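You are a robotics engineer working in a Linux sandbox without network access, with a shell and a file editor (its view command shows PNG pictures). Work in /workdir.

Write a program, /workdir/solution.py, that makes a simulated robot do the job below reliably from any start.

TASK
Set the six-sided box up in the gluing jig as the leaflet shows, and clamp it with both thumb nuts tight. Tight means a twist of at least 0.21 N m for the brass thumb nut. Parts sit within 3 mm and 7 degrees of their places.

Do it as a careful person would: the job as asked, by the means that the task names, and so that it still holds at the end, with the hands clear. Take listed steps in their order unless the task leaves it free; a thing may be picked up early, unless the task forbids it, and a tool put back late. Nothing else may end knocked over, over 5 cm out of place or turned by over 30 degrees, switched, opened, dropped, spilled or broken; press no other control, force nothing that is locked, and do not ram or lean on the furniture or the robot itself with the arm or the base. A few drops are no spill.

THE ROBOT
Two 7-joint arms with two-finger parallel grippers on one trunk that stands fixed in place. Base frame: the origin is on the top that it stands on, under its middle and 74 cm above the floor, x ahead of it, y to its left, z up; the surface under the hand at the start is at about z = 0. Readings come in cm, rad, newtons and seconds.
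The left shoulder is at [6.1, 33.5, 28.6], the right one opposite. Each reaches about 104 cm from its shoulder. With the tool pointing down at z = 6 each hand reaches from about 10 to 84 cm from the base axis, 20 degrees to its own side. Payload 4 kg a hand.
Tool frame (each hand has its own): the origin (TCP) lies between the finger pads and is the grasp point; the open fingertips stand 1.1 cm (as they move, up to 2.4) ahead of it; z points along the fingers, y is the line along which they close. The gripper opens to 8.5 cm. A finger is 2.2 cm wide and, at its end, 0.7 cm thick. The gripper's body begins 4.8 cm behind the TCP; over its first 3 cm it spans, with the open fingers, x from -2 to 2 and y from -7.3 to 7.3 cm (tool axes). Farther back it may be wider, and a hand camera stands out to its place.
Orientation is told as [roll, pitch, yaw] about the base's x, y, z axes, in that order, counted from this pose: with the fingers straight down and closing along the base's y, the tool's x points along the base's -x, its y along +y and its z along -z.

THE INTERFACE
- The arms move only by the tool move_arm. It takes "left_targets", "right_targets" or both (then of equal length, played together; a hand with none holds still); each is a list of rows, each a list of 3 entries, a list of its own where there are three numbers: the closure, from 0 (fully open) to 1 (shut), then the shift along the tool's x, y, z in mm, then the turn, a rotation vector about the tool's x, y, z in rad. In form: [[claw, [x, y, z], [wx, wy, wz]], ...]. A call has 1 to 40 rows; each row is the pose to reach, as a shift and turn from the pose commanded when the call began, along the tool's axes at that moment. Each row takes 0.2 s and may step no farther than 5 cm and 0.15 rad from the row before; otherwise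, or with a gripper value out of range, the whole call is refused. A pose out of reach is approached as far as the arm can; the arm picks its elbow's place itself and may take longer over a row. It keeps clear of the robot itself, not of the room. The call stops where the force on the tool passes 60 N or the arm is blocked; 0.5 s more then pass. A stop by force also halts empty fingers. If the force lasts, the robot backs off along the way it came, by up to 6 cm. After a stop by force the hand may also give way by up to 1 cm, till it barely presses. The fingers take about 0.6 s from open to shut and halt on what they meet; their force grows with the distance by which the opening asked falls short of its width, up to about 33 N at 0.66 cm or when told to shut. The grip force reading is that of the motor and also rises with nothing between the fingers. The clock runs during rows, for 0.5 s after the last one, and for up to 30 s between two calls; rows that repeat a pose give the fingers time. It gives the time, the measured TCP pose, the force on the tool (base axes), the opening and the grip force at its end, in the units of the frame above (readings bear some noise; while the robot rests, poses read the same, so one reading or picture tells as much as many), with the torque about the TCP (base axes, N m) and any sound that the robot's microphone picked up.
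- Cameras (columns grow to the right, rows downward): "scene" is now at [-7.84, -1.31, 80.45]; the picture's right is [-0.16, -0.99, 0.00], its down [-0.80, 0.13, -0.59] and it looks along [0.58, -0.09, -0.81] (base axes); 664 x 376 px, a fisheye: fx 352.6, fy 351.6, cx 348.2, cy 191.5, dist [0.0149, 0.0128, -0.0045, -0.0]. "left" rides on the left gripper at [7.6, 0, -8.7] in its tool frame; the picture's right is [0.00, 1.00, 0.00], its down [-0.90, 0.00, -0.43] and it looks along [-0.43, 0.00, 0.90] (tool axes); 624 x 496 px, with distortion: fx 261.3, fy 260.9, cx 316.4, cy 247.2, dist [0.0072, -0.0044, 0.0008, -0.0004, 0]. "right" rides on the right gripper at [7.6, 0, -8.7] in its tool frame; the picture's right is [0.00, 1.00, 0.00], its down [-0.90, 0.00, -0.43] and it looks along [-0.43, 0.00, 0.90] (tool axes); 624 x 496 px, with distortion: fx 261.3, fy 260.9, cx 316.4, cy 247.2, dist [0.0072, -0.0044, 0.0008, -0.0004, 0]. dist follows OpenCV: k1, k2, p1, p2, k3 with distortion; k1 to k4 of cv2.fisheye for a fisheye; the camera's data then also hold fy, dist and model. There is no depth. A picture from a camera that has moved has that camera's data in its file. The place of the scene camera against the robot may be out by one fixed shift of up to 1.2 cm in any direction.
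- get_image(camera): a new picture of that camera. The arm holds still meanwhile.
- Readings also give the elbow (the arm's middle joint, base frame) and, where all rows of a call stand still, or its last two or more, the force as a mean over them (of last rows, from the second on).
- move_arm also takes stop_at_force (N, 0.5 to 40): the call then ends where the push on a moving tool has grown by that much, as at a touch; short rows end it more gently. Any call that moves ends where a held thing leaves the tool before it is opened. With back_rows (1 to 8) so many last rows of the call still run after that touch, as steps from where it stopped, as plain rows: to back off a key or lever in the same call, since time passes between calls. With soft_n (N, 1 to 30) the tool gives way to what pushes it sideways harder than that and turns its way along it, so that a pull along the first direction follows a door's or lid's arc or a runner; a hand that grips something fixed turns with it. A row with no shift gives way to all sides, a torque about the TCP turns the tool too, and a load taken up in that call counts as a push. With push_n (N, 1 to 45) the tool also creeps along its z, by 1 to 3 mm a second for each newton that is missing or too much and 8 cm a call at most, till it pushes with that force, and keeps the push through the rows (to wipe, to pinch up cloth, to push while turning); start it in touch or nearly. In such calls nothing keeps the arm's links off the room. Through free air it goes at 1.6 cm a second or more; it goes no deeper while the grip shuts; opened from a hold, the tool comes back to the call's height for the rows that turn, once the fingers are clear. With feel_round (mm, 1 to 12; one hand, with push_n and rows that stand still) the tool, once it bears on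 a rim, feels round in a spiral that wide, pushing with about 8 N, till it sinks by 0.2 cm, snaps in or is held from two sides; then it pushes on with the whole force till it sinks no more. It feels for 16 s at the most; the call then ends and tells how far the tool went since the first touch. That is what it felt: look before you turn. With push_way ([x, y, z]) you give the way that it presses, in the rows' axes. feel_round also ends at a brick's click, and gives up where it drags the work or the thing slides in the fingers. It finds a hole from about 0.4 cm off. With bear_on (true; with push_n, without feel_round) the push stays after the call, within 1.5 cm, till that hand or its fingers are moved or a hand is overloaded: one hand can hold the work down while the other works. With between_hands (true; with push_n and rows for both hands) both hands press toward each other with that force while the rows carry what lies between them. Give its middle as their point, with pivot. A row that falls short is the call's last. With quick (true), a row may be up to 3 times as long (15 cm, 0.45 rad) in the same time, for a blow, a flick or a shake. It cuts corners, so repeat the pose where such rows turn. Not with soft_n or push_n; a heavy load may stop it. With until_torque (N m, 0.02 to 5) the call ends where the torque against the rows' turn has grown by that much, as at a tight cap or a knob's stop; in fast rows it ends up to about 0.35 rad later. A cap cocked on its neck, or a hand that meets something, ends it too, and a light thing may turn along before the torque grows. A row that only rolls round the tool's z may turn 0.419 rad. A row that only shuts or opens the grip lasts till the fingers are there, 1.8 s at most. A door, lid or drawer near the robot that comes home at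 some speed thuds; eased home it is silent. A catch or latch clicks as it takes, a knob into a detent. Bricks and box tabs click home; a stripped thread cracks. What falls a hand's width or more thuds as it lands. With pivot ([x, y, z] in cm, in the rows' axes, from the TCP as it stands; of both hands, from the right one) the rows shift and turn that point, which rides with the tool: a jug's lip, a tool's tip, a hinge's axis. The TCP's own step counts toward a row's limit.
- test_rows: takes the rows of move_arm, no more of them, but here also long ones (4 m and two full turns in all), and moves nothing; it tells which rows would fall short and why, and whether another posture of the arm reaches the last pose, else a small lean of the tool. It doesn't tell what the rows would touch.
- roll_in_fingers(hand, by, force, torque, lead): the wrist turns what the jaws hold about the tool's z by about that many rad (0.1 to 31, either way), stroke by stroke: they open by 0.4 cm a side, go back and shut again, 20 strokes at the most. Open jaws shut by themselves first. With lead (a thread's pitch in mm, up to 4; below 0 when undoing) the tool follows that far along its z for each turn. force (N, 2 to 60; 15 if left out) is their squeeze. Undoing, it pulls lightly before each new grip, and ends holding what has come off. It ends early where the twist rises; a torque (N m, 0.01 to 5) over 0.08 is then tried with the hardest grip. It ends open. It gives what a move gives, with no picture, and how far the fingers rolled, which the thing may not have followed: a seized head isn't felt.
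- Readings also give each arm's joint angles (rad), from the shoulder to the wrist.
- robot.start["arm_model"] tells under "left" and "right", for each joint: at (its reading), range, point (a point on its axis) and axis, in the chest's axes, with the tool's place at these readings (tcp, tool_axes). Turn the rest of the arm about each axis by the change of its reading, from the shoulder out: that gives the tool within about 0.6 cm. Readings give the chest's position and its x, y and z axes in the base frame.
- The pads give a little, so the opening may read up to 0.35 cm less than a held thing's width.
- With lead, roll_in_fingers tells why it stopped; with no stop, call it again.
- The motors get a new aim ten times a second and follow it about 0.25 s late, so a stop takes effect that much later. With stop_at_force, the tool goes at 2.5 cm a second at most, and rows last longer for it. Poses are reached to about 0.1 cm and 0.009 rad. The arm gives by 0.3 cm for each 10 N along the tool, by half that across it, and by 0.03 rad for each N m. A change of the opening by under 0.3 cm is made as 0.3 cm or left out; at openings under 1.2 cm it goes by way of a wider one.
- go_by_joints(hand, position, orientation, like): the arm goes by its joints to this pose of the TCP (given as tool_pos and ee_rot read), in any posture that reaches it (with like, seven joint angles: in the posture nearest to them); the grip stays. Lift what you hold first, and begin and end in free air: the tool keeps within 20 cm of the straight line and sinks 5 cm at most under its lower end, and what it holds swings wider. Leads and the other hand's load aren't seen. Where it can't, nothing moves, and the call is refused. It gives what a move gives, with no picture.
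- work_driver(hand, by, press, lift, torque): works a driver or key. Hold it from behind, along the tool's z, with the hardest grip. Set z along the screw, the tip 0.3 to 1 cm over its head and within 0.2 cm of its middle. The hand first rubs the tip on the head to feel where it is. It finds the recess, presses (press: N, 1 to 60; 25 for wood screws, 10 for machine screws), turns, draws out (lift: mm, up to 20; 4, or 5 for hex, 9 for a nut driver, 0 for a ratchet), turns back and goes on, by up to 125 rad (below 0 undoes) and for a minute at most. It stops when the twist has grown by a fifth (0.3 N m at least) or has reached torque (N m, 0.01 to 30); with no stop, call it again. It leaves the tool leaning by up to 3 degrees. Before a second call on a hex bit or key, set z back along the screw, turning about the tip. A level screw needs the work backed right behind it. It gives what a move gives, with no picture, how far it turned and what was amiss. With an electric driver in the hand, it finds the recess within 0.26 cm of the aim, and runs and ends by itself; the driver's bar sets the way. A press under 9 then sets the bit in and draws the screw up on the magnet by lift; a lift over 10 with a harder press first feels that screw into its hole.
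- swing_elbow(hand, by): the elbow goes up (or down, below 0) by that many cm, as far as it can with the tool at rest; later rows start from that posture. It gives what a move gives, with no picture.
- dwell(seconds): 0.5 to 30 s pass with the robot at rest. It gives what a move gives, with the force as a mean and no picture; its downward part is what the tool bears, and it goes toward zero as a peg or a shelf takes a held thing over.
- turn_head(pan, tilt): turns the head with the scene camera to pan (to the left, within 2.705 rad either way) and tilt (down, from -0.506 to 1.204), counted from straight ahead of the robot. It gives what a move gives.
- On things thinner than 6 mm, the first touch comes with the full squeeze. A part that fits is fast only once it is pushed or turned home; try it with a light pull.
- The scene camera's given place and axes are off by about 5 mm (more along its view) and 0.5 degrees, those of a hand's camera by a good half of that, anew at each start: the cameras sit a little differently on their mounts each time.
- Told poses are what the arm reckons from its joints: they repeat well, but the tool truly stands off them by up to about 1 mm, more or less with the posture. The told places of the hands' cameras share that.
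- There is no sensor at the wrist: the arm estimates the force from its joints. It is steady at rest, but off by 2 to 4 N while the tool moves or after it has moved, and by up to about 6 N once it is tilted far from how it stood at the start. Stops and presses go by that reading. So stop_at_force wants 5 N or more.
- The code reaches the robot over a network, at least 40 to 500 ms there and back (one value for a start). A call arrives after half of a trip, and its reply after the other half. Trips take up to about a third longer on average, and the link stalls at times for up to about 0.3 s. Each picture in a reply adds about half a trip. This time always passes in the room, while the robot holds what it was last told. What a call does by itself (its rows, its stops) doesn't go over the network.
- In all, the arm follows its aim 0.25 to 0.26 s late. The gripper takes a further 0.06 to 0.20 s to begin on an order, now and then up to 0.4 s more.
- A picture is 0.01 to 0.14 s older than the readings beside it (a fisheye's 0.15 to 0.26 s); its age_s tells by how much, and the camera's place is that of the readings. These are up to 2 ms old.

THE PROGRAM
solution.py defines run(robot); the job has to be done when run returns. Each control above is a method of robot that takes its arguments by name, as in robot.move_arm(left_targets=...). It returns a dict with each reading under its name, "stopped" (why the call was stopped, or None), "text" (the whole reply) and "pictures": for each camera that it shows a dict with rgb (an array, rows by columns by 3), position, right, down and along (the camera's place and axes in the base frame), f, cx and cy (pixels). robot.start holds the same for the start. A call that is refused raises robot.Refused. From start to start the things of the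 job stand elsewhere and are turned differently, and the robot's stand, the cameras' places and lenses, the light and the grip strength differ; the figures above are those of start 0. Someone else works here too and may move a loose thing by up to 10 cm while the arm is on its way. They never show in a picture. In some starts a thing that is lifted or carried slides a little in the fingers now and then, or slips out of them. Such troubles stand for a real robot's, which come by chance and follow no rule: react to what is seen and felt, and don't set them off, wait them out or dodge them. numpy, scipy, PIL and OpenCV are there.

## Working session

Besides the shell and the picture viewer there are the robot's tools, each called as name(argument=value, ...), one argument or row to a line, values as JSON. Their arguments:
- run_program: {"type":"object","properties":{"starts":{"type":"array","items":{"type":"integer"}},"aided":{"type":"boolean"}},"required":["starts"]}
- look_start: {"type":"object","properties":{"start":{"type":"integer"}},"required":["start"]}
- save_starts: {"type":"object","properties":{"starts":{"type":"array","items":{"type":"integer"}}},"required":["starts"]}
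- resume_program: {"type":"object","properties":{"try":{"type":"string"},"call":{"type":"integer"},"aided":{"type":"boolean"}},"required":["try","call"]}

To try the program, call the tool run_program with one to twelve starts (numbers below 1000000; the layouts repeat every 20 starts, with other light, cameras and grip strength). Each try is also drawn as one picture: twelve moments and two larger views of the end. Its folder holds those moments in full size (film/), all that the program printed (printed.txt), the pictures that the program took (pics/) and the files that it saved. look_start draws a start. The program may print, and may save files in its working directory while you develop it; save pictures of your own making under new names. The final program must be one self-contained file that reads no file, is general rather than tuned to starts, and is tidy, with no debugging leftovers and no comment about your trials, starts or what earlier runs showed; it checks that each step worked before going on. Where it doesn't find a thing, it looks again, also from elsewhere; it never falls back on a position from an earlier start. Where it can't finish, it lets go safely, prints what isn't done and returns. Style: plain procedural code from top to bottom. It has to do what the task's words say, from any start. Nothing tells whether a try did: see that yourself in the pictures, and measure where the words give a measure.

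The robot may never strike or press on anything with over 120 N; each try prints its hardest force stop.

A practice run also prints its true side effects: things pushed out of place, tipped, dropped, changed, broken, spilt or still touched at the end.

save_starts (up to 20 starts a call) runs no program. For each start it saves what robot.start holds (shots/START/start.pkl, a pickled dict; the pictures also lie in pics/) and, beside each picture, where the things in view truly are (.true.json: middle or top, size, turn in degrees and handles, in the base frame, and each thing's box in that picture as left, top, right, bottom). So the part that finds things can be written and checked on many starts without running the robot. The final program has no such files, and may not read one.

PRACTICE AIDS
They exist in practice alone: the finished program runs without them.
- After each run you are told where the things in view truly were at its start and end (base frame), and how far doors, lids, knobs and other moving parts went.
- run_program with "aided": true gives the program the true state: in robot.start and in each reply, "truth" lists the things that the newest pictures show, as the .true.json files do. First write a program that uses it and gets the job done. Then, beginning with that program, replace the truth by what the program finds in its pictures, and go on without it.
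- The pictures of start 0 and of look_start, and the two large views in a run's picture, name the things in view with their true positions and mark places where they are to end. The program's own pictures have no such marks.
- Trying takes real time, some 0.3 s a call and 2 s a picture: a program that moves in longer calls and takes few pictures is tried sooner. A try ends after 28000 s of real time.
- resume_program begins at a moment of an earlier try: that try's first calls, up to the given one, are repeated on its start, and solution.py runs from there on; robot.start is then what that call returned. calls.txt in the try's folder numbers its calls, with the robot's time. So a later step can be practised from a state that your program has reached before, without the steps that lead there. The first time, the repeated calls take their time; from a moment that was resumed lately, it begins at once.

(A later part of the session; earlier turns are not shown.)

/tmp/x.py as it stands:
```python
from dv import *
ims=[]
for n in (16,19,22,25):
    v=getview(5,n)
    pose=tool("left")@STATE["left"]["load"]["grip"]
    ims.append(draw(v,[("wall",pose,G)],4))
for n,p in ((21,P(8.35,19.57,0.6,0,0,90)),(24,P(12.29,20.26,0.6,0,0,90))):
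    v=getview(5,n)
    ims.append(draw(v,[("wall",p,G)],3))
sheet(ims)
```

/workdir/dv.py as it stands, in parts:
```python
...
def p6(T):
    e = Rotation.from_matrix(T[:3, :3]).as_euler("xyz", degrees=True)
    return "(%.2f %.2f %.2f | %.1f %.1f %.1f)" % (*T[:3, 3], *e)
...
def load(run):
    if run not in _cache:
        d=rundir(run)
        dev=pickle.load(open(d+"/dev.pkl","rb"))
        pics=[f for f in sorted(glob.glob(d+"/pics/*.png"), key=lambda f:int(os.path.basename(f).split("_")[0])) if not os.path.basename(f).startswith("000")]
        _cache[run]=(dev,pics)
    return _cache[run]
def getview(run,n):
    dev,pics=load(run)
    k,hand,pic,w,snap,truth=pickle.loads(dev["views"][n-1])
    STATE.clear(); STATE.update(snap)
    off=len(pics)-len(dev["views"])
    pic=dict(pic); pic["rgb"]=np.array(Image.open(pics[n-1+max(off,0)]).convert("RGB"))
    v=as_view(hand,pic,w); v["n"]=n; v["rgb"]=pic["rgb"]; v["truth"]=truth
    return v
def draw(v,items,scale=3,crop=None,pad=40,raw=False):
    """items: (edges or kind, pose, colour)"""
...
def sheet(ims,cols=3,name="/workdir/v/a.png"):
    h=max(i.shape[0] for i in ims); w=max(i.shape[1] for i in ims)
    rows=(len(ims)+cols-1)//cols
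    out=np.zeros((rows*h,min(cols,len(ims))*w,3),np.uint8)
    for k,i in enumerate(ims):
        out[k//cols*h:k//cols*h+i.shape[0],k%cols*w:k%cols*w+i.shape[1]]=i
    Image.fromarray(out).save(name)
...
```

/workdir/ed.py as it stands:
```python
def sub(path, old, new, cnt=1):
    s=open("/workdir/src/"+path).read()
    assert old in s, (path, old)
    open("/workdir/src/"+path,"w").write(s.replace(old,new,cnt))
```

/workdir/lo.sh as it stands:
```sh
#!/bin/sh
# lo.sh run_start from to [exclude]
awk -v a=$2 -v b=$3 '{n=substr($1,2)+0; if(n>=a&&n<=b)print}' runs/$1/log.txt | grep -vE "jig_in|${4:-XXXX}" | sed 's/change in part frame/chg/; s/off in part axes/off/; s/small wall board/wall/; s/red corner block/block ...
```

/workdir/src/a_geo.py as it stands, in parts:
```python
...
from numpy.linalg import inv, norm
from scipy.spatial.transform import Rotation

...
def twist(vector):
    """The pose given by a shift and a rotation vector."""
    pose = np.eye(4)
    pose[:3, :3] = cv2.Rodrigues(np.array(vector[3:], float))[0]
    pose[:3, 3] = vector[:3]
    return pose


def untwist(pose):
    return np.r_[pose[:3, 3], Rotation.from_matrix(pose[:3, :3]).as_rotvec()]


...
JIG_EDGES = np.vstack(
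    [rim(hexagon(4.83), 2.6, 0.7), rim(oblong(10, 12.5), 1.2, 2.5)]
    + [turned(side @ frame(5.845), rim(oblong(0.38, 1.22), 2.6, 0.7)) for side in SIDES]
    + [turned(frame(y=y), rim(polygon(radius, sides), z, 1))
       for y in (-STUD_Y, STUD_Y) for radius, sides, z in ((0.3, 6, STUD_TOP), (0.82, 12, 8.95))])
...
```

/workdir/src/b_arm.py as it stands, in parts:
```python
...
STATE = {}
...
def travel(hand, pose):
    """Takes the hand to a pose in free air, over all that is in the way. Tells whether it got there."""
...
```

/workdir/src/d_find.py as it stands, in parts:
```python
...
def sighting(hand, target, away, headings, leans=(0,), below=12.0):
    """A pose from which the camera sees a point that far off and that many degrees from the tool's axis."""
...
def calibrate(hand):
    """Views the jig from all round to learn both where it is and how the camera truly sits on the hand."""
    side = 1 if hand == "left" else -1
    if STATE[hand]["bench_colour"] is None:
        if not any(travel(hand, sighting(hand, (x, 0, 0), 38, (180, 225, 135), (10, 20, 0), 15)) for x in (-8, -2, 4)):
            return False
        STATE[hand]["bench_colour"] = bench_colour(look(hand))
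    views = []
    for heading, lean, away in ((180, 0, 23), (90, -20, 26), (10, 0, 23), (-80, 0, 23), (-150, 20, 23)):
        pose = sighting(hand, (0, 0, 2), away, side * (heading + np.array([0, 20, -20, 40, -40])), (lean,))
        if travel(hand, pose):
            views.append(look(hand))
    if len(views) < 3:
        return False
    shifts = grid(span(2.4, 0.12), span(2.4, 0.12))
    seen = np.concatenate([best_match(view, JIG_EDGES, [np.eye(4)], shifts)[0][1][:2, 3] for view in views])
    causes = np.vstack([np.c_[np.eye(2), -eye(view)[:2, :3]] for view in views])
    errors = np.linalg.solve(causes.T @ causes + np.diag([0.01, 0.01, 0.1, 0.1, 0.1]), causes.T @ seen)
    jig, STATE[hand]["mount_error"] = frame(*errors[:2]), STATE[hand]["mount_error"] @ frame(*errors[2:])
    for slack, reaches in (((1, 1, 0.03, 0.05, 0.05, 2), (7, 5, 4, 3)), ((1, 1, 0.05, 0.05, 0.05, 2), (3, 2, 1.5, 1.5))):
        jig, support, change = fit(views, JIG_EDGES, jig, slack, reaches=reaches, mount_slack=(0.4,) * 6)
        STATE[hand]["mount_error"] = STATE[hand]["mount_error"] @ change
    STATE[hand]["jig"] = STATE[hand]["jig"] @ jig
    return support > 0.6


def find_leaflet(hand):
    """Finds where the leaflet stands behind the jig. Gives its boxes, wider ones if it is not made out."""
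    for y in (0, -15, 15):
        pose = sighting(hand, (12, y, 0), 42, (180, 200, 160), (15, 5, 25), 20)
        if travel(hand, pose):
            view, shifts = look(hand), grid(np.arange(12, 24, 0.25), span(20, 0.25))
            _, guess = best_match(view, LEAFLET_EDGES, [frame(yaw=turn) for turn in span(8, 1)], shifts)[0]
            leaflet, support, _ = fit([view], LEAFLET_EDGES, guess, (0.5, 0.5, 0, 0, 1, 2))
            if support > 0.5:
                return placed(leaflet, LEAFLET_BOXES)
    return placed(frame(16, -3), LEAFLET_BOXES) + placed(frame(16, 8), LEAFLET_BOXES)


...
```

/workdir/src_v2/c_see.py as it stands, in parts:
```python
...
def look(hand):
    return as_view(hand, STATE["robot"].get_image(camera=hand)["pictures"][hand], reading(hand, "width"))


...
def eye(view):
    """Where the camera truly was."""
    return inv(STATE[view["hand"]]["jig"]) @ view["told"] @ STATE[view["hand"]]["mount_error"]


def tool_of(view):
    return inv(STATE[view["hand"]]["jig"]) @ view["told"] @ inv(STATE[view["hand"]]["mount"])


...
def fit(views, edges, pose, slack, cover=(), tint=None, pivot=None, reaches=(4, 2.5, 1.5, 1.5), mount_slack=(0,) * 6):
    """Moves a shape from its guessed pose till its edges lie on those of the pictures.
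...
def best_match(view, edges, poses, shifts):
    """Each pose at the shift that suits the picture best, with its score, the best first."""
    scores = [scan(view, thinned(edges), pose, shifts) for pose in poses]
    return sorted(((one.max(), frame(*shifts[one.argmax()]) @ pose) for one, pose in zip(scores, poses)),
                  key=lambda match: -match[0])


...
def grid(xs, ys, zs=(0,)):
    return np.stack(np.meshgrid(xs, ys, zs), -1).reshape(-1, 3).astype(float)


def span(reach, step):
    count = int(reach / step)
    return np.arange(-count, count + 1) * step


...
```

```bash
cd /workdir && grep -h "calibrate" runs/015_start*/log.txt | cut -c1-200; ./lo.sh 015_start39 0 45 | head -30; cat x.py | head -50
```

```text
[19 57s] calibrate left True pic 2 support 0.89 at (-0.08 0.04 -0.02 | 0.1 -0.0 -0.0) jig (26.93 -0.97 -0.02 | 0.1 -0.0 0.2) mount (-0.08 -0.03 0.18 | -0.0 0.1 -0.0)
[37 106s] calibrate right True pic 8 support 0.90 at (0.02 0.04 0.00 | 0.0 -0.1 -0.5) jig (27.03 -0.97 0.00 | 0.0 -0.1 -0.3) mount (-0.02 0.04 0.18 | -0.2 0.1 0.4)
[19 55s] calibrate left True pic 2 support 0.91 at (0.03 -0.25 -0.08 | 0.0 0.1 0.1) jig (36.95 -0.99 -0.08 | 0.0 0.1 -0.1) mount (0.11 -0.02 0.27 | 0.1 0.2 -0.1)
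[36 100s] calibrate right True pic 8 support 0.91 at (0.06 -0.38 0.09 | -0.1 0.1 0.2) jig (36.98 -1.11 0.09 | -0.1 0.1 -0.0) mount (0.25 0.12 -0.16 | -0.3 0.4 0.0)
[19 54s] calibrate left True pic 2 support 0.91 at (0.19 0.01 0.02 | 0.0 0.0 0.3) jig (36.94 -1.01 0.02 | 0.0 0.0 -0.0) mount (-0.25 -0.01 -0.30 | 0.0 0.4 -0.2)
[37 99s] calibrate right True pic 8 support 0.91 at (0.20 -0.06 0.18 | -0.0 0.0 0.3) jig (36.95 -1.07 0.18 | -0.0 0.0 -0.1) mount (0.04 0.14 0.08 | -0.2 -0.1 0.3)
[19 56s] calibrate left True pic 2 support 0.89 at (-0.12 0.16 -0.11 | -0.0 0.1 -0.2) jig (36.94 3.96 -0.11 | -0.0 0.1 -0.1) mount (-0.05 0.08 -0.08 | -0.0 -0.2 0.1)
[37 102s] calibrate right True pic 8 support 0.88 at (-0.03 0.21 -0.02 | -0.0 -0.0 -0.1) jig (37.03 4.01 -0.02 | -0.0 -0.0 -0.0) mount (-0.01 0.29 0.09 | -0.1 0.0 0.2)
[19 60s] calibrate left True pic 2 support 0.89 at (-0.02 -0.01 0.02 | 0.1 -0.0 0.0) jig (37.04 -0.96 0.02 | 0.1 -0.0 0.0) mount (0.09 0.06 -0.05 | 0.1 -0.2 -0.1)
[37 110s] calibrate right True pic 8 support 0.91 at (-0.02 -0.07 -0.04 | 0.1 -0.0 -0.2) jig (37.04 -1.02 -0.04 | 0.1 -0.0 -0.2) mount (0.05 -0.07 -0.02 | 0.0 -0.0 0.5)
[19 59s] calibrate left False pic 2 support 0.50 at (-0.25 0.16 0.65 | -0.1 0.2 0.3) jig (37.09 -1.41 0.65 | -0.1 0.2 0.3) mount (0.07 0.34 -0.36 | -0.3 -0.2 -0.3)
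[19 55s] calibrate left True pic 2 support 0.88 at (0.14 0.37 0.04 | -0.0 0.0 0.8) jig (36.89 -6.02 0.04 | -0.0 0.0 0.6) mount (-0.66 -0.07 -0.36 | -0.1 0.7 -0.7)
[37 101s] calibrate right True pic 8 support 0.92 at (0.19 0.30 0.06 | -0.1 0.1 0.4) jig (36.93 -6.08 0.06 | -0.1 0.1 0.2) mount (0.02 -0.02 0.05 | -0.1 0.3 -0.1)
[16 53s] calibrate left True pic 2 support 0.89 at (0.19 0.27 -0.07 | 0.0 0.1 -0.1) jig (36.87 -11.04 -0.07 | 0.0 0.1 -0.1) mount (-0.09 -0.08 0.06 | 0.2 -0.2 -0.0)
[33 99s] calibrate right True pic 7 support 0.73 at (0.10 0.20 0.14 | -0.2 -0.0 -1.6) jig (36.78 -11.10 0.14 | -0.2 -0.0 -1.7) mount (0.20 0.06 -0.37 | 0.0 -1.1 2.0)
[19 56s] calibrate left True pic 2 support 0.92 at (0.23 0.01 0.04 | 0.1 -0.0 0.4) jig (31.99 9.03 0.04 | 0.1 -0.0 0.1) mount (-0.17 -0.18 -0.46 | -0.1 0.2 -0.4)
[36 99s] calibrate right True pic 8 support 0.86 at (0.29 -0.06 -0.06 | 0.1 0.0 0.1) jig (32.06 8.96 -0.06 | 0.1 0.0 -0.3) mount (0.00 0.13 -0.54 | -0.1 0.0 0.2)
[18 60s] calibrate left True pic 2 support 0.91 at (-0.04 0.14 -0.14 | -0.2 -0.0 -0.3) jig (37.07 8.92 -0.14 | -0.2 -0.0 -0.3) mount (-0.01 -0.07 0.36 | 0.0 -0.2 0.2)
[36 112s] calibrate right True pic 8 support 0.91 at (-0.02 0.10 -0.01 | -0.1 -0.1 -0.2) jig (37.09 8.89 -0.01 | -0.1 -0.1 -0.2) mount (0.06 0.15 0.25 | 0.3 0.2 -0.0)
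[18 52s] calibrate left True pic 2 support 0.93 at (-0.31 -0.43 0.03 | 0.1 0.0 0.0) jig (26.98 -10.96 0.03 | 0.1 0.0 -0.0) mount (0.11 0.06 -0.18 | -0.5 0.4 0.1)
[35 96s] calibrate right True pic 8 support 0.93 at (-0.29 -0.37 -0.03 | 0.1 0.0 0.2) jig (27.00 -10.90 -0.03 | 0.1 0.0 0.2) mount (0.01 -0.03 0.05 | 0.0 0.0 -0.0)
[19 57s] calibrate left True pic 2 support 0.87 at (-0.32 0.02 -0.02 | 0.0 -0.0 0.4) jig (32.00 9.02 -0.02 | 0.0 -0.0 -0.1) mount (-0.41 0.02 0.45 | -0.2 0.5 -0.3)
[36 101s] calibrate right True pic 8 support 0.91 at (-0.30 0.08 0.01 | 0.2 0.0 0.7) jig (32.03 9.08 0.01 | 0.2 0.0 0.2) mount (0.26 -0.06 0.76 | -0.4 -0.0 -0.3)
[5] find_jig pic 1 sup 0.94 at (36.68 -11.31 0.08 | -0.2 0.3 0)
[7] travel FAILED left to (0.13 -3.64 18.59 | 180.0 20.0 -90.0)
[16] calibrate left True pic 2 sup 0.89 at (0.19 0.27 -0.07 | 0 0.1 -0.1) jig (36.87 -11.04 -0.07 | 0 0.1 -0.1) mount (-0.09 -0.08 0.06 | 0.2 -0.2 0)
[33] calibrate right True pic 7 sup 0.73 at (0.10 0.20 0.14 | -0.2 0 -1.6) jig (36.78 -11.10 0.14 | -0.2 0 -1.7) mount (0.20 0.06 -0.37 | 0 -1.1 2.0)
[35] find_leaflet pic 12 sup 0.97 at (16.48 -0.93 0.00 | 0 1.4 -0.3)
[35] MARK do_step wall
[38] spot pic 13 wall 0.99(-6.05 19.49 0.60 | 0.1 0 89.7) 0.99(12.01 19.51 0.59 | -0.1 -0.1 90.1) 0.99(1.19 19.50 0.59 | 0 0 89.6) 0.97(-2.43 19.49 0.59 | 0.1 0.1 89
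[38] spot pic 13 board 0.96(-4.16 33.53 5.90 | 90.0 0.1 90.0)
[40] spot pic 14 wall 0.92(11.97 19.46 0.60 | 0.1 0 89.8) 0.88(4.75 19.39 0.60 | 0 0 89.2) 0.84(8.37 19.41 0.60 | 0 0 89.4) 0.83(1.15 19.42 0.60 | 0 0 89.0)
[40] spot pic 14 board 0.92(-4.19 33.59 5.90 | 89.9 0.1 91.1)
[40] spot pic 14 pad 0.90(19.43 31.81 -0.03 | 0.1 0.1 34.6)
[42] MARK set_part wall 0
from dv import *
import re
for d in sorted(glob.glob("runs/015_start*")):
    txt=open(d+"/log.txt").read()
    ms=re.findall(r"calibrate (\w+) \w+ pic (\d+) support (\S+).* jig (\(.*\)) mount (\(.*\))",txt); end=re.findall(r"find_leaflet pic (\d+)",txt)
    for k,(h,n,sup,jg,mt) in enumerate(ms):
        n=int(n); vs=[]
        for i in range(n,n+5):
            if i>len(load(d)[0]["views"]) or (end and i>=int(end[0])): break
            v=getview(d,i)
            if v["hand"]==h: vs.append(v)
        getview(d,n); it=iter(vs)
        S.travel=lambda hand,pose:True; cnt=[0]
        def tr(hand,pose): cnt[0]+=1; return cnt[0]<=len(vs)
        S.travel=tr; S.look=lambda hand:next(it); S.sighting=lambda *a:None
        ok=S.calibrate(h)
        print(d[9:],h[0],len(vs),ok,p6(STATE[h]["jig"]),p6(STATE[h]["mount_error"]),"was",sup,jg[:19],mt[:19])
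```

```bash
cd /workdir && cat > x.py <<'E'
from dv import *
d="runs/015_start39"
vs=[getview(d,i) for i in range(7,12)]
print([v["hand"] for v in vs]); getview(d,7)
shifts = grid(span(2.4, 0.12), span(2.4, 0.12))
for v in vs:
    s,p=best_match(v, JIG_EDGES, [np.eye(4)], shifts)[0]
    q,sup,_=fit([v],JIG_EDGES,p,(0.5,0.5,0.5,1,1,3))
    print(v["n"],p6(tool_of(v)),"%.2f"%s,p6(p),"%.2f"%sup,p6(q))
it=iter(vs); S.travel=lambda h,p:True; S.look=lambda hand:next(it); S.sighting=lambda *a:None
print(S.calibrate("right"), p6(STATE["right"]["jig"]),p6(STATE["right"]["mount_error"]))
sheet([draw(v,[(JIG_EDGES,np.eye(4),G)],scale=2,pad=10) for v in vs],3)
E
python3 x.py
```

```text
['right', 'right', 'right', 'right', 'right']
7 (-2.94 -0.17 15.82 | 180.0 0.0 -0.1) 0.65 (-0.12 0.12 0.00 | 0.0 0.0 0.0) 0.90 (-0.09 0.15 -0.23 | -0.2 0.3 0.6)
8 (0.11 3.58 18.52 | 180.0 20.0 90.3) 0.69 (0.24 0.12 0.00 | 0.0 0.0 0.0) 0.92 (0.24 -0.04 -0.17 | -0.5 0.2 0.5)
9 (2.88 -0.37 15.83 | 179.9 -0.1 170.1) 0.70 (0.12 0.24 0.00 | 0.0 0.0 0.0) 0.90 (0.21 0.21 -0.22 | -0.3 0.0 0.6)
10 (0.37 2.84 15.83 | 179.7 -0.1 -99.9) 0.74 (0.00 0.24 0.00 | 0.0 0.0 0.0) 0.94 (0.06 0.34 -0.22 | -0.1 0.1 0.6)
11 (-6.54 3.66 13.99 | 179.8 -20.0 -30.0) 0.68 (0.12 0.24 0.00 | 0.0 0.0 0.0) 0.89 (0.13 0.27 -0.22 | 0.0 0.2 0.6)
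True (36.78 -11.10 0.12 | -0.2 -0.0 -1.9) (0.21 0.07 -0.35 | 0.1 -1.2 2.1)
```

View /workdir/v/a.png

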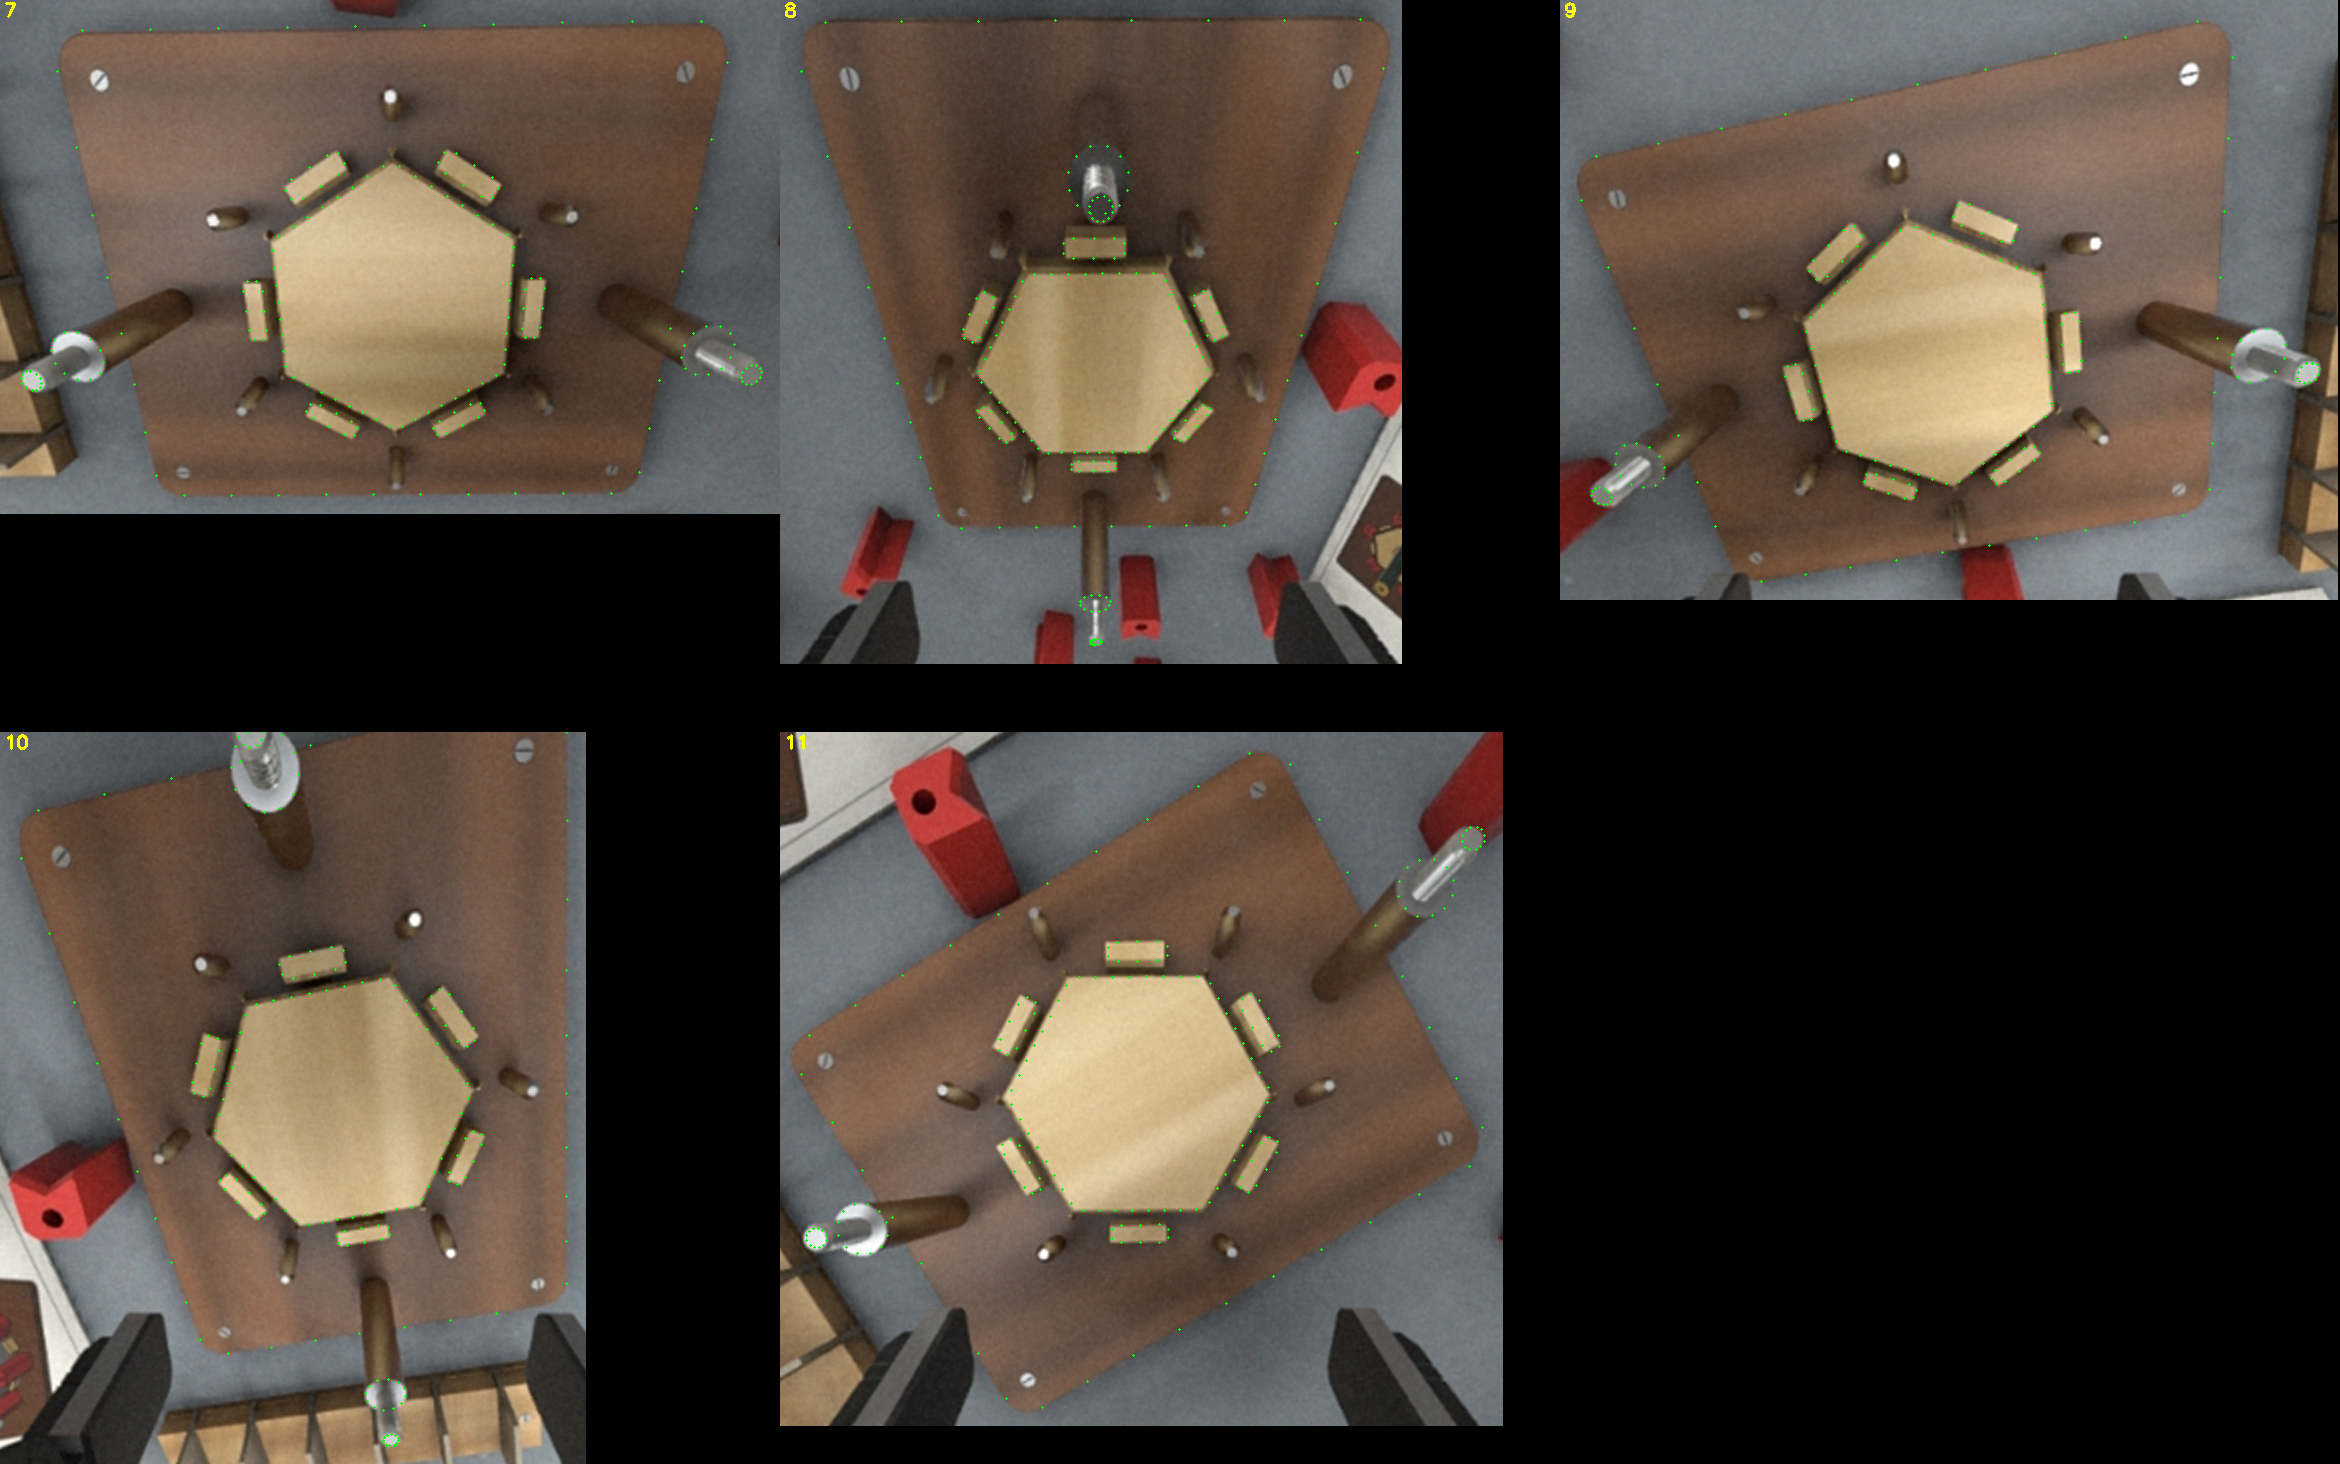

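```bash
cd /workdir && cat > x.py <<'E'
from dv import *
import re
from scipy.optimize import least_squares
def cal(hand,views):
    shifts = grid(span(2.4, 0.12), span(2.4, 0.12))
    seen=[]
    for view in views:
        _, guess = best_match(view, JIG_EDGES, [np.eye(4)], shifts)[0]
        pose, support, _ = fit([view], JIG_EDGES, guess, (0.5, 0.5, 0.5, 0.5, 0.5, 1.5))
        if support>0.6: seen.append((eye(view), pose))
    def misses(c):
        m=[untwist(inv(twist(c[:6])) @ camera @ twist(c[6:]) @ inv(camera) @ pose)/(0.07,0.07,0.07,0.004,0.004,0.003) for camera,pose in seen]
        return np.r_[np.ravel(m), c/(1,1,0.06,0.001,0.001,0.03,0.4,0.4,0.4,0.006,0.006,0.006)]
    c=least_squares(misses,np.zeros(12)).x
    jig=twist(c[:6]); STATE[hand]["mount_error"]=STATE[hand]["mount_error"]@twist(c[6:])
    a="%d %s %s sup %.2f"%(len(seen),p6(STATE[hand]["jig"]@jig),p6(STATE[hand]["mount_error"]), fit(views,JIG_EDGES,jig,(0.001,0,0,0,0,0),reaches=(1.5,))[1])
    jig, support, change = fit(views, JIG_EDGES, jig, (0.1,0.1,0.03,0.05,0.05,0.2), reaches=(2,1.5,1.5), mount_slack=(0.1,)*6)
    STATE[hand]["mount_error"] = STATE[hand]["mount_error"] @ change
    return a+" -> %s %s sup %.2f"%(p6(STATE[hand]["jig"]@jig),p6(STATE[hand]["mount_error"]),support)
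for d in sorted(glob.glob("runs/015_start*")):
    txt=open(d+"/log.txt").read()
    ms=re.findall(r"calibrate (\w+) \w+ pic (\d+) support (\S+).* jig (\(.*\)) mount (\(.*\))",txt); end=re.findall(r"find_leaflet pic (\d+)",txt)
    for k,(h,n,sup,jg,mt) in enumerate(ms):
        n=int(n); vs=[]
        for i in range(n,n+5):
            if i>len(load(d)[0]["views"]) or (end and i>=int(end[0])): break
            v=getview(d,i)
            if v["hand"]==h: vs.append(v)
        getview(d,n)
        print(d[14:],h[0],cal(h,vs).replace("-0.0 ","0 ").replace("0.0 ","0 "),sup)
E
python3 x.py
```

```text
16 l 5 (26.93 -0.96 0.00 | 0 0 0.1) (-0.06 -0.01 0.15 | 0 0.1 0.1) sup 0.88 -> (26.93 -0.97 -0.02 | 0.1 0 0.1) (-0.07 -0.03 0.17 | 0 0.1 0.1) sup 0.89 0.89
16 r 5 (27.03 -0.98 0.01 | 0 0 0.1) (-0.04 0.06 0.18 | -0.2 0.3 0.1) sup 0.89 -> (27.03 -0.97 0.01 | 0 0 -0.0) (-0.05 0.04 0.18 | -0.2 0.3 0.2) sup 0.89 0.90
2 l 5 (36.95 -0.99 -0.00 | 0 0 -0.2) (0.12 -0.00 0.19 | 0 0.2 -0.0) sup 0.89 -> (36.95 -0.99 -0.06 | 0 0.1 -0.1) (0.11 -0.02 0.25 | 0 0.2 -0.0) sup 0.90 0.91
2 r 5 (36.98 -1.13 0.01 | 0 0 -0.2) (0.29 0.13 -0.09 | -0.2 0.2 0.2) sup 0.89 -> (36.98 -1.11 0.07 | 0 0.1 -0.2) (0.28 0.12 -0.14 | -0.3 0.3 0.2) sup 0.91 0.91
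23 l 5 (36.94 -1.00 -0.00 | 0 0 -0.3) (-0.21 0.01 -0.29 | 0.1 0.2 -0.0) sup 0.90 -> (36.95 -1.01 0.01 | 0 0 -0.3) (-0.22 -0.00 -0.30 | 0.1 0.3 -0.0) sup 0.90 0.91
23 r 5 (36.96 -1.09 0.03 | 0 0 0.1) (0.02 0.10 0.22 | -0.1 0 0.1) sup 0.87 -> (36.96 -1.08 0.14 | 0 0 0.1) (0.03 0.13 0.13 | -0.1 0 0.2) sup 0.91 0.91
26 l 5 (36.93 3.95 -0.01 | 0 0 0.1) (-0.09 0.14 -0.16 | 0 -0.1 -0.1) sup 0.89 -> (36.94 3.95 -0.09 | 0 0.1 0.1) (-0.07 0.09 -0.10 | 0 -0.1 -0.0) sup 0.90 0.89
26 r 5 (37.03 4.00 -0.00 | 0 0 0.1) (-0.01 0.29 0.07 | -0.2 0.1 0.0) sup 0.87 -> (37.03 4.00 -0.02 | 0 0 0.1) (-0.03 0.29 0.09 | -0.1 0.1 0.1) sup 0.88 0.88
30 l 5 (37.04 -0.95 0.00 | 0 0 0.0) (0.08 0.02 -0.05 | 0 -0.1 -0.1) sup 0.88 -> (37.04 -0.96 0.02 | 0.1 0 0.0) (0.09 0.05 -0.04 | 0.1 -0.2 -0.1) sup 0.89 0.89
30 r 5 (37.04 -1.02 0.00 | 0 0 0.2) (0.02 -0.04 -0.07 | 0.1 0.2 0.1) sup 0.89 -> (37.04 -1.02 -0.03 | 0 0 0.1) (0.02 -0.07 -0.03 | 0 0.1 0.2) sup 0.91 0.91
32 l 5 (36.93 -1.01 0.01 | 0 0 0.1) (-0.36 0.33 0.30 | 0 -0.2 -0.0) sup 0.86 -> (36.93 -1.01 0.06 | -0.1 0.1 0.0) (-0.33 0.33 0.26 | -0.1 -0.3 -0.0) sup 0.88 0.50
34 l 5 (36.90 -6.01 0.00 | 0 0 -0.2) (-0.53 -0.08 -0.33 | -0.1 0.2 -0.0) sup 0.87 -> (36.90 -6.02 0.03 | 0 0.1 -0.1) (-0.56 -0.07 -0.36 | -0.1 0.3 -0.1) sup 0.88 0.88
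34 r 5 (36.94 -6.09 0.01 | 0 0 -0.2) (0.07 -0.05 0.08 | -0.1 0.1 0.1) sup 0.91 -> (36.94 -6.09 0.05 | -0.1 0.1 -0.1) (0.06 -0.02 0.06 | -0.1 0.2 0.1) sup 0.91 0.92
39 l 4 (36.86 -11.04 -0.00 | 0 0 -0.0) (-0.11 -0.06 -0.01 | 0.2 -0.2 -0.1) sup 0.88 -> (36.87 -11.04 -0.04 | 0 0.1 -0.0) (-0.10 -0.07 0.03 | 0.2 -0.2 -0.1) sup 0.89 0.89
39 r 5 (36.80 -11.10 0.01 | -0.1 0 0.5) (-0.05 0.05 -0.25 | 0.2 0 0.1) sup 0.70 -> (36.77 -11.10 0.07 | -0.1 0 0.5) (-0.02 0.06 -0.31 | 0.1 -0.1 0.1) sup 0.72 0.73
4 l 5 (31.99 9.04 -0.00 | 0 0 -0.3) (-0.13 -0.19 -0.42 | 0 0 -0.1) sup 0.92 -> (31.99 9.03 0.03 | 0.1 0 -0.2) (-0.14 -0.18 -0.45 | 0 0.1 -0.1) sup 0.92 0.92
4 r 5 (32.06 8.95 -0.02 | -0.1 0 -0.1) (-0.01 0.07 -0.53 | -0.2 0.1 0.1) sup 0.81 -> (32.06 8.96 -0.04 | 0 0 -0.2) (-0.01 0.11 -0.56 | -0.1 0.1 0.1) sup 0.86 0.86
5 l 5 (37.06 8.92 -0.01 | 0 0 -0.1) (-0.03 0.01 0.23 | 0.1 -0.1 0.1) sup 0.88 -> (37.07 8.92 -0.11 | -0.1 0 -0.1) (-0.02 -0.06 0.33 | 0 -0.1 0.1) sup 0.90 0.91
5 r 5 (37.09 8.89 0.00 | 0 0 -0.2) (0.06 0.12 0.23 | 0.2 0.2 -0.0) sup 0.90 -> (37.09 8.89 -0.00 | -0.1 -0.1 -0.1) (0.07 0.15 0.25 | 0.3 0.2 -0.0) sup 0.91 0.91
7 l 5 (26.98 -10.96 -0.00 | 0 0 -0.0) (0.14 0.07 -0.14 | -0.4 0.3 0.1) sup 0.93 -> (26.98 -10.96 0.02 | 0.1 0 -0.0) (0.12 0.06 -0.17 | -0.5 0.4 0.1) sup 0.93 0.93
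7 r 5 (26.99 -10.91 0.00 | 0 0 0.1) (0.02 0.03 0.02 | 0.1 0 0.0) sup 0.93 -> (26.99 -10.90 -0.02 | 0.1 0 0.1) (0.02 -0.01 0.05 | 0 0 0.0) sup 0.93 0.93
9 l 5 (32.00 9.02 0.01 | 0 0 -0.5) (-0.35 0.04 0.42 | -0.2 0.3 0.0) sup 0.86 -> (32.00 9.02 -0.01 | 0 0 -0.4) (-0.37 0.03 0.45 | -0.2 0.3 -0.0) sup 0.86 0.87
9 r 3 (32.03 9.08 0.02 | 0 0 0.0) (0.26 -0.01 0.75 | -0.3 -0.1 -0.1) sup 0.90 -> (32.03 9.08 0.02 | 0.1 0 0.1) (0.27 -0.06 0.76 | -0.4 -0.1 -0.1) sup 0.92 0.91
```

```bash
cd /workdir && cat > x.py <<'E'
from ed import sub
import re
sub("a_geo.py","from scipy.spatial.transform import Rotation","from scipy.optimize import least_squares\nfrom scipy.spatial.transform import Rotation")
s=open("src/d_find.py").read()
a=s.index("    views = []\n    for heading, lean, away in ((180"); b=s.index("def find_leaflet")
s=s[:a]+'''    views, seen, shifts = [], [], grid(span(2.4, 0.12), span(2.4, 0.12))
    for heading, lean, away in ((180, 0, 23), (90, -20, 26), (10, 0, 23), (-80, 0, 23), (-150, 20, 23)):
        pose = sighting(hand, (0, 0, 2), away, side * (heading + np.array([0, 20, -20, 40, -40])), (lean,))
        if travel(hand, pose):
            view = look(hand)
            _, guess = best_match(view, JIG_EDGES, [np.eye(4)], shifts)[0]
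            jig, support, _ = fit([view], JIG_EDGES, guess, (0.5, 0.5, 0.5, 0.5, 0.5, 1.5))
            if support > 0.6:
                views, seen = views + [view], seen + [jig]
    if len(views) < 3:
        return False

    def misses(errors):
        apart = [untwist(inv(twist(errors[:6])) @ eye(view) @ twist(errors[6:]) @ inv(eye(view)) @ jig)
                 for view, jig in zip(views, seen)]
        return np.r_[np.ravel(apart / np.repeat([0.07, 0.004], 3)),
                     errors / (1, 1, 0.06, 0.001, 0.001, 0.03, 0.4, 0.4, 0.4, 0.006, 0.006, 0.006)]

    errors = least_squares(misses, np.zeros(12)).x
    STATE[hand]["mount_error"] = STATE[hand]["mount_error"] @ twist(errors[6:])
    jig, support, change = fit(views, JIG_EDGES, twist(errors[:6]), (0.1, 0.1, 0.03, 0.05, 0.05, 0.2),
                               reaches=(2, 1.5, 1.5), mount_slack=(0.1,) * 6)
    STATE[hand].update(jig=STATE[hand]["jig"] @ jig, mount_error=STATE[hand]["mount_error"] @ change)
    return support > 0.5


'''+s[b:]
open("src/d_find.py","w").write(s)
E
python3 x.py; grep -n "astray" src/*.py; ./lo.sh 015_start30 245 300 | head -40; ./lo.sh 015_start2 308 340 | head -30
```

```text
src/b_arm.py:196:            STATE[hand].update(aim=STATE[hand]["jig"] @ nearest if touched else None, astray=True)
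src/b_arm.py:225:    STATE[hand].update(aim=None if stopped else told, astray=bool(stopped))
src/b_arm.py:276:    if STATE[hand]["astray"] or off[0] > 0.15 or off[1] > 0.7 or np.abs(joints(hand) - angles)[[2, 3, 6]].max() > 0.3:
src/f_job.py:135:        STATE[hand].update(aim=None, astray=True)
[248] check_seat block True pic 56 sup 0.84 at (-3.73 6.35 1.34 | -0.1 -0.2 120.2) off (-0.03 0.05 0.14 | -0.1 -0.2 0.2)
[248] MARK set_part block 3
[251] look_again block pic 57 sup 0.95 at (-9.08 -37.44 0.01 | 0 0 -64.2) -> (-9.08 -37.44 0.01 | 0 0 -64.2) moved 0.05 1.1
[257] mv right (-9.19 -37.27 13.06 | -180.0 9.9 -64.4) [-1.2, -0.2, 1.1] [-0.01, -0.27, -0.16] 0 row 4 the held thing left the tool; the comman 
[257] pick right block False width 0.00 part (-9.11 -37.40 -0.00 | -0.1 0 -65.3) grip (-0.19 -0.00 5.98 | 0 -10.0 180.0)
[258] TRUE held block off [-6.17 -2.7  -8.43] tilt 90 yaw -127.0
[259] TRUE held block off [-6.17 -2.7  -8.43] tilt 90 yaw -127.0
[259] cpu 48
[308] mv right (7.99 -32.06 5.48 | -179.8 20.1 59.9) [0.4, 0.9, -0.2] [-0.01, 0.01, 0.02] 2.61 row 13 touch; the commanded pose now lies on t 
[310] set_down True
[314] look_again block pic 64 sup 0.90 at (8.00 -32.05 0.02 | -0.1 0.2 60.6) -> (8.00 -32.05 0.02 | -0.1 0.2 60.5) moved 0.06 0.6
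[319] mv right (7.50 -32.89 8.00 | -179.6 19.7 -119.6) [0.9, -0.6, -0.7] [0.21, 0.07, -0.09] 0 row 4 the held thing left the tool; the comman 
[320] pick right block False width 0.00 part (8.00 -32.00 0.00 | 0 0 60.0) grip (-0.96 0.00 5.91 | 0 -20.0 0)
[321] TRUE held block off [ 0.55  0.64 -7.07] tilt 0 yaw 40.0
[322] TRUE held block off [ 0.55  0.64 -7.07] tilt 0 yaw 40.0
[322] cpu 48
```

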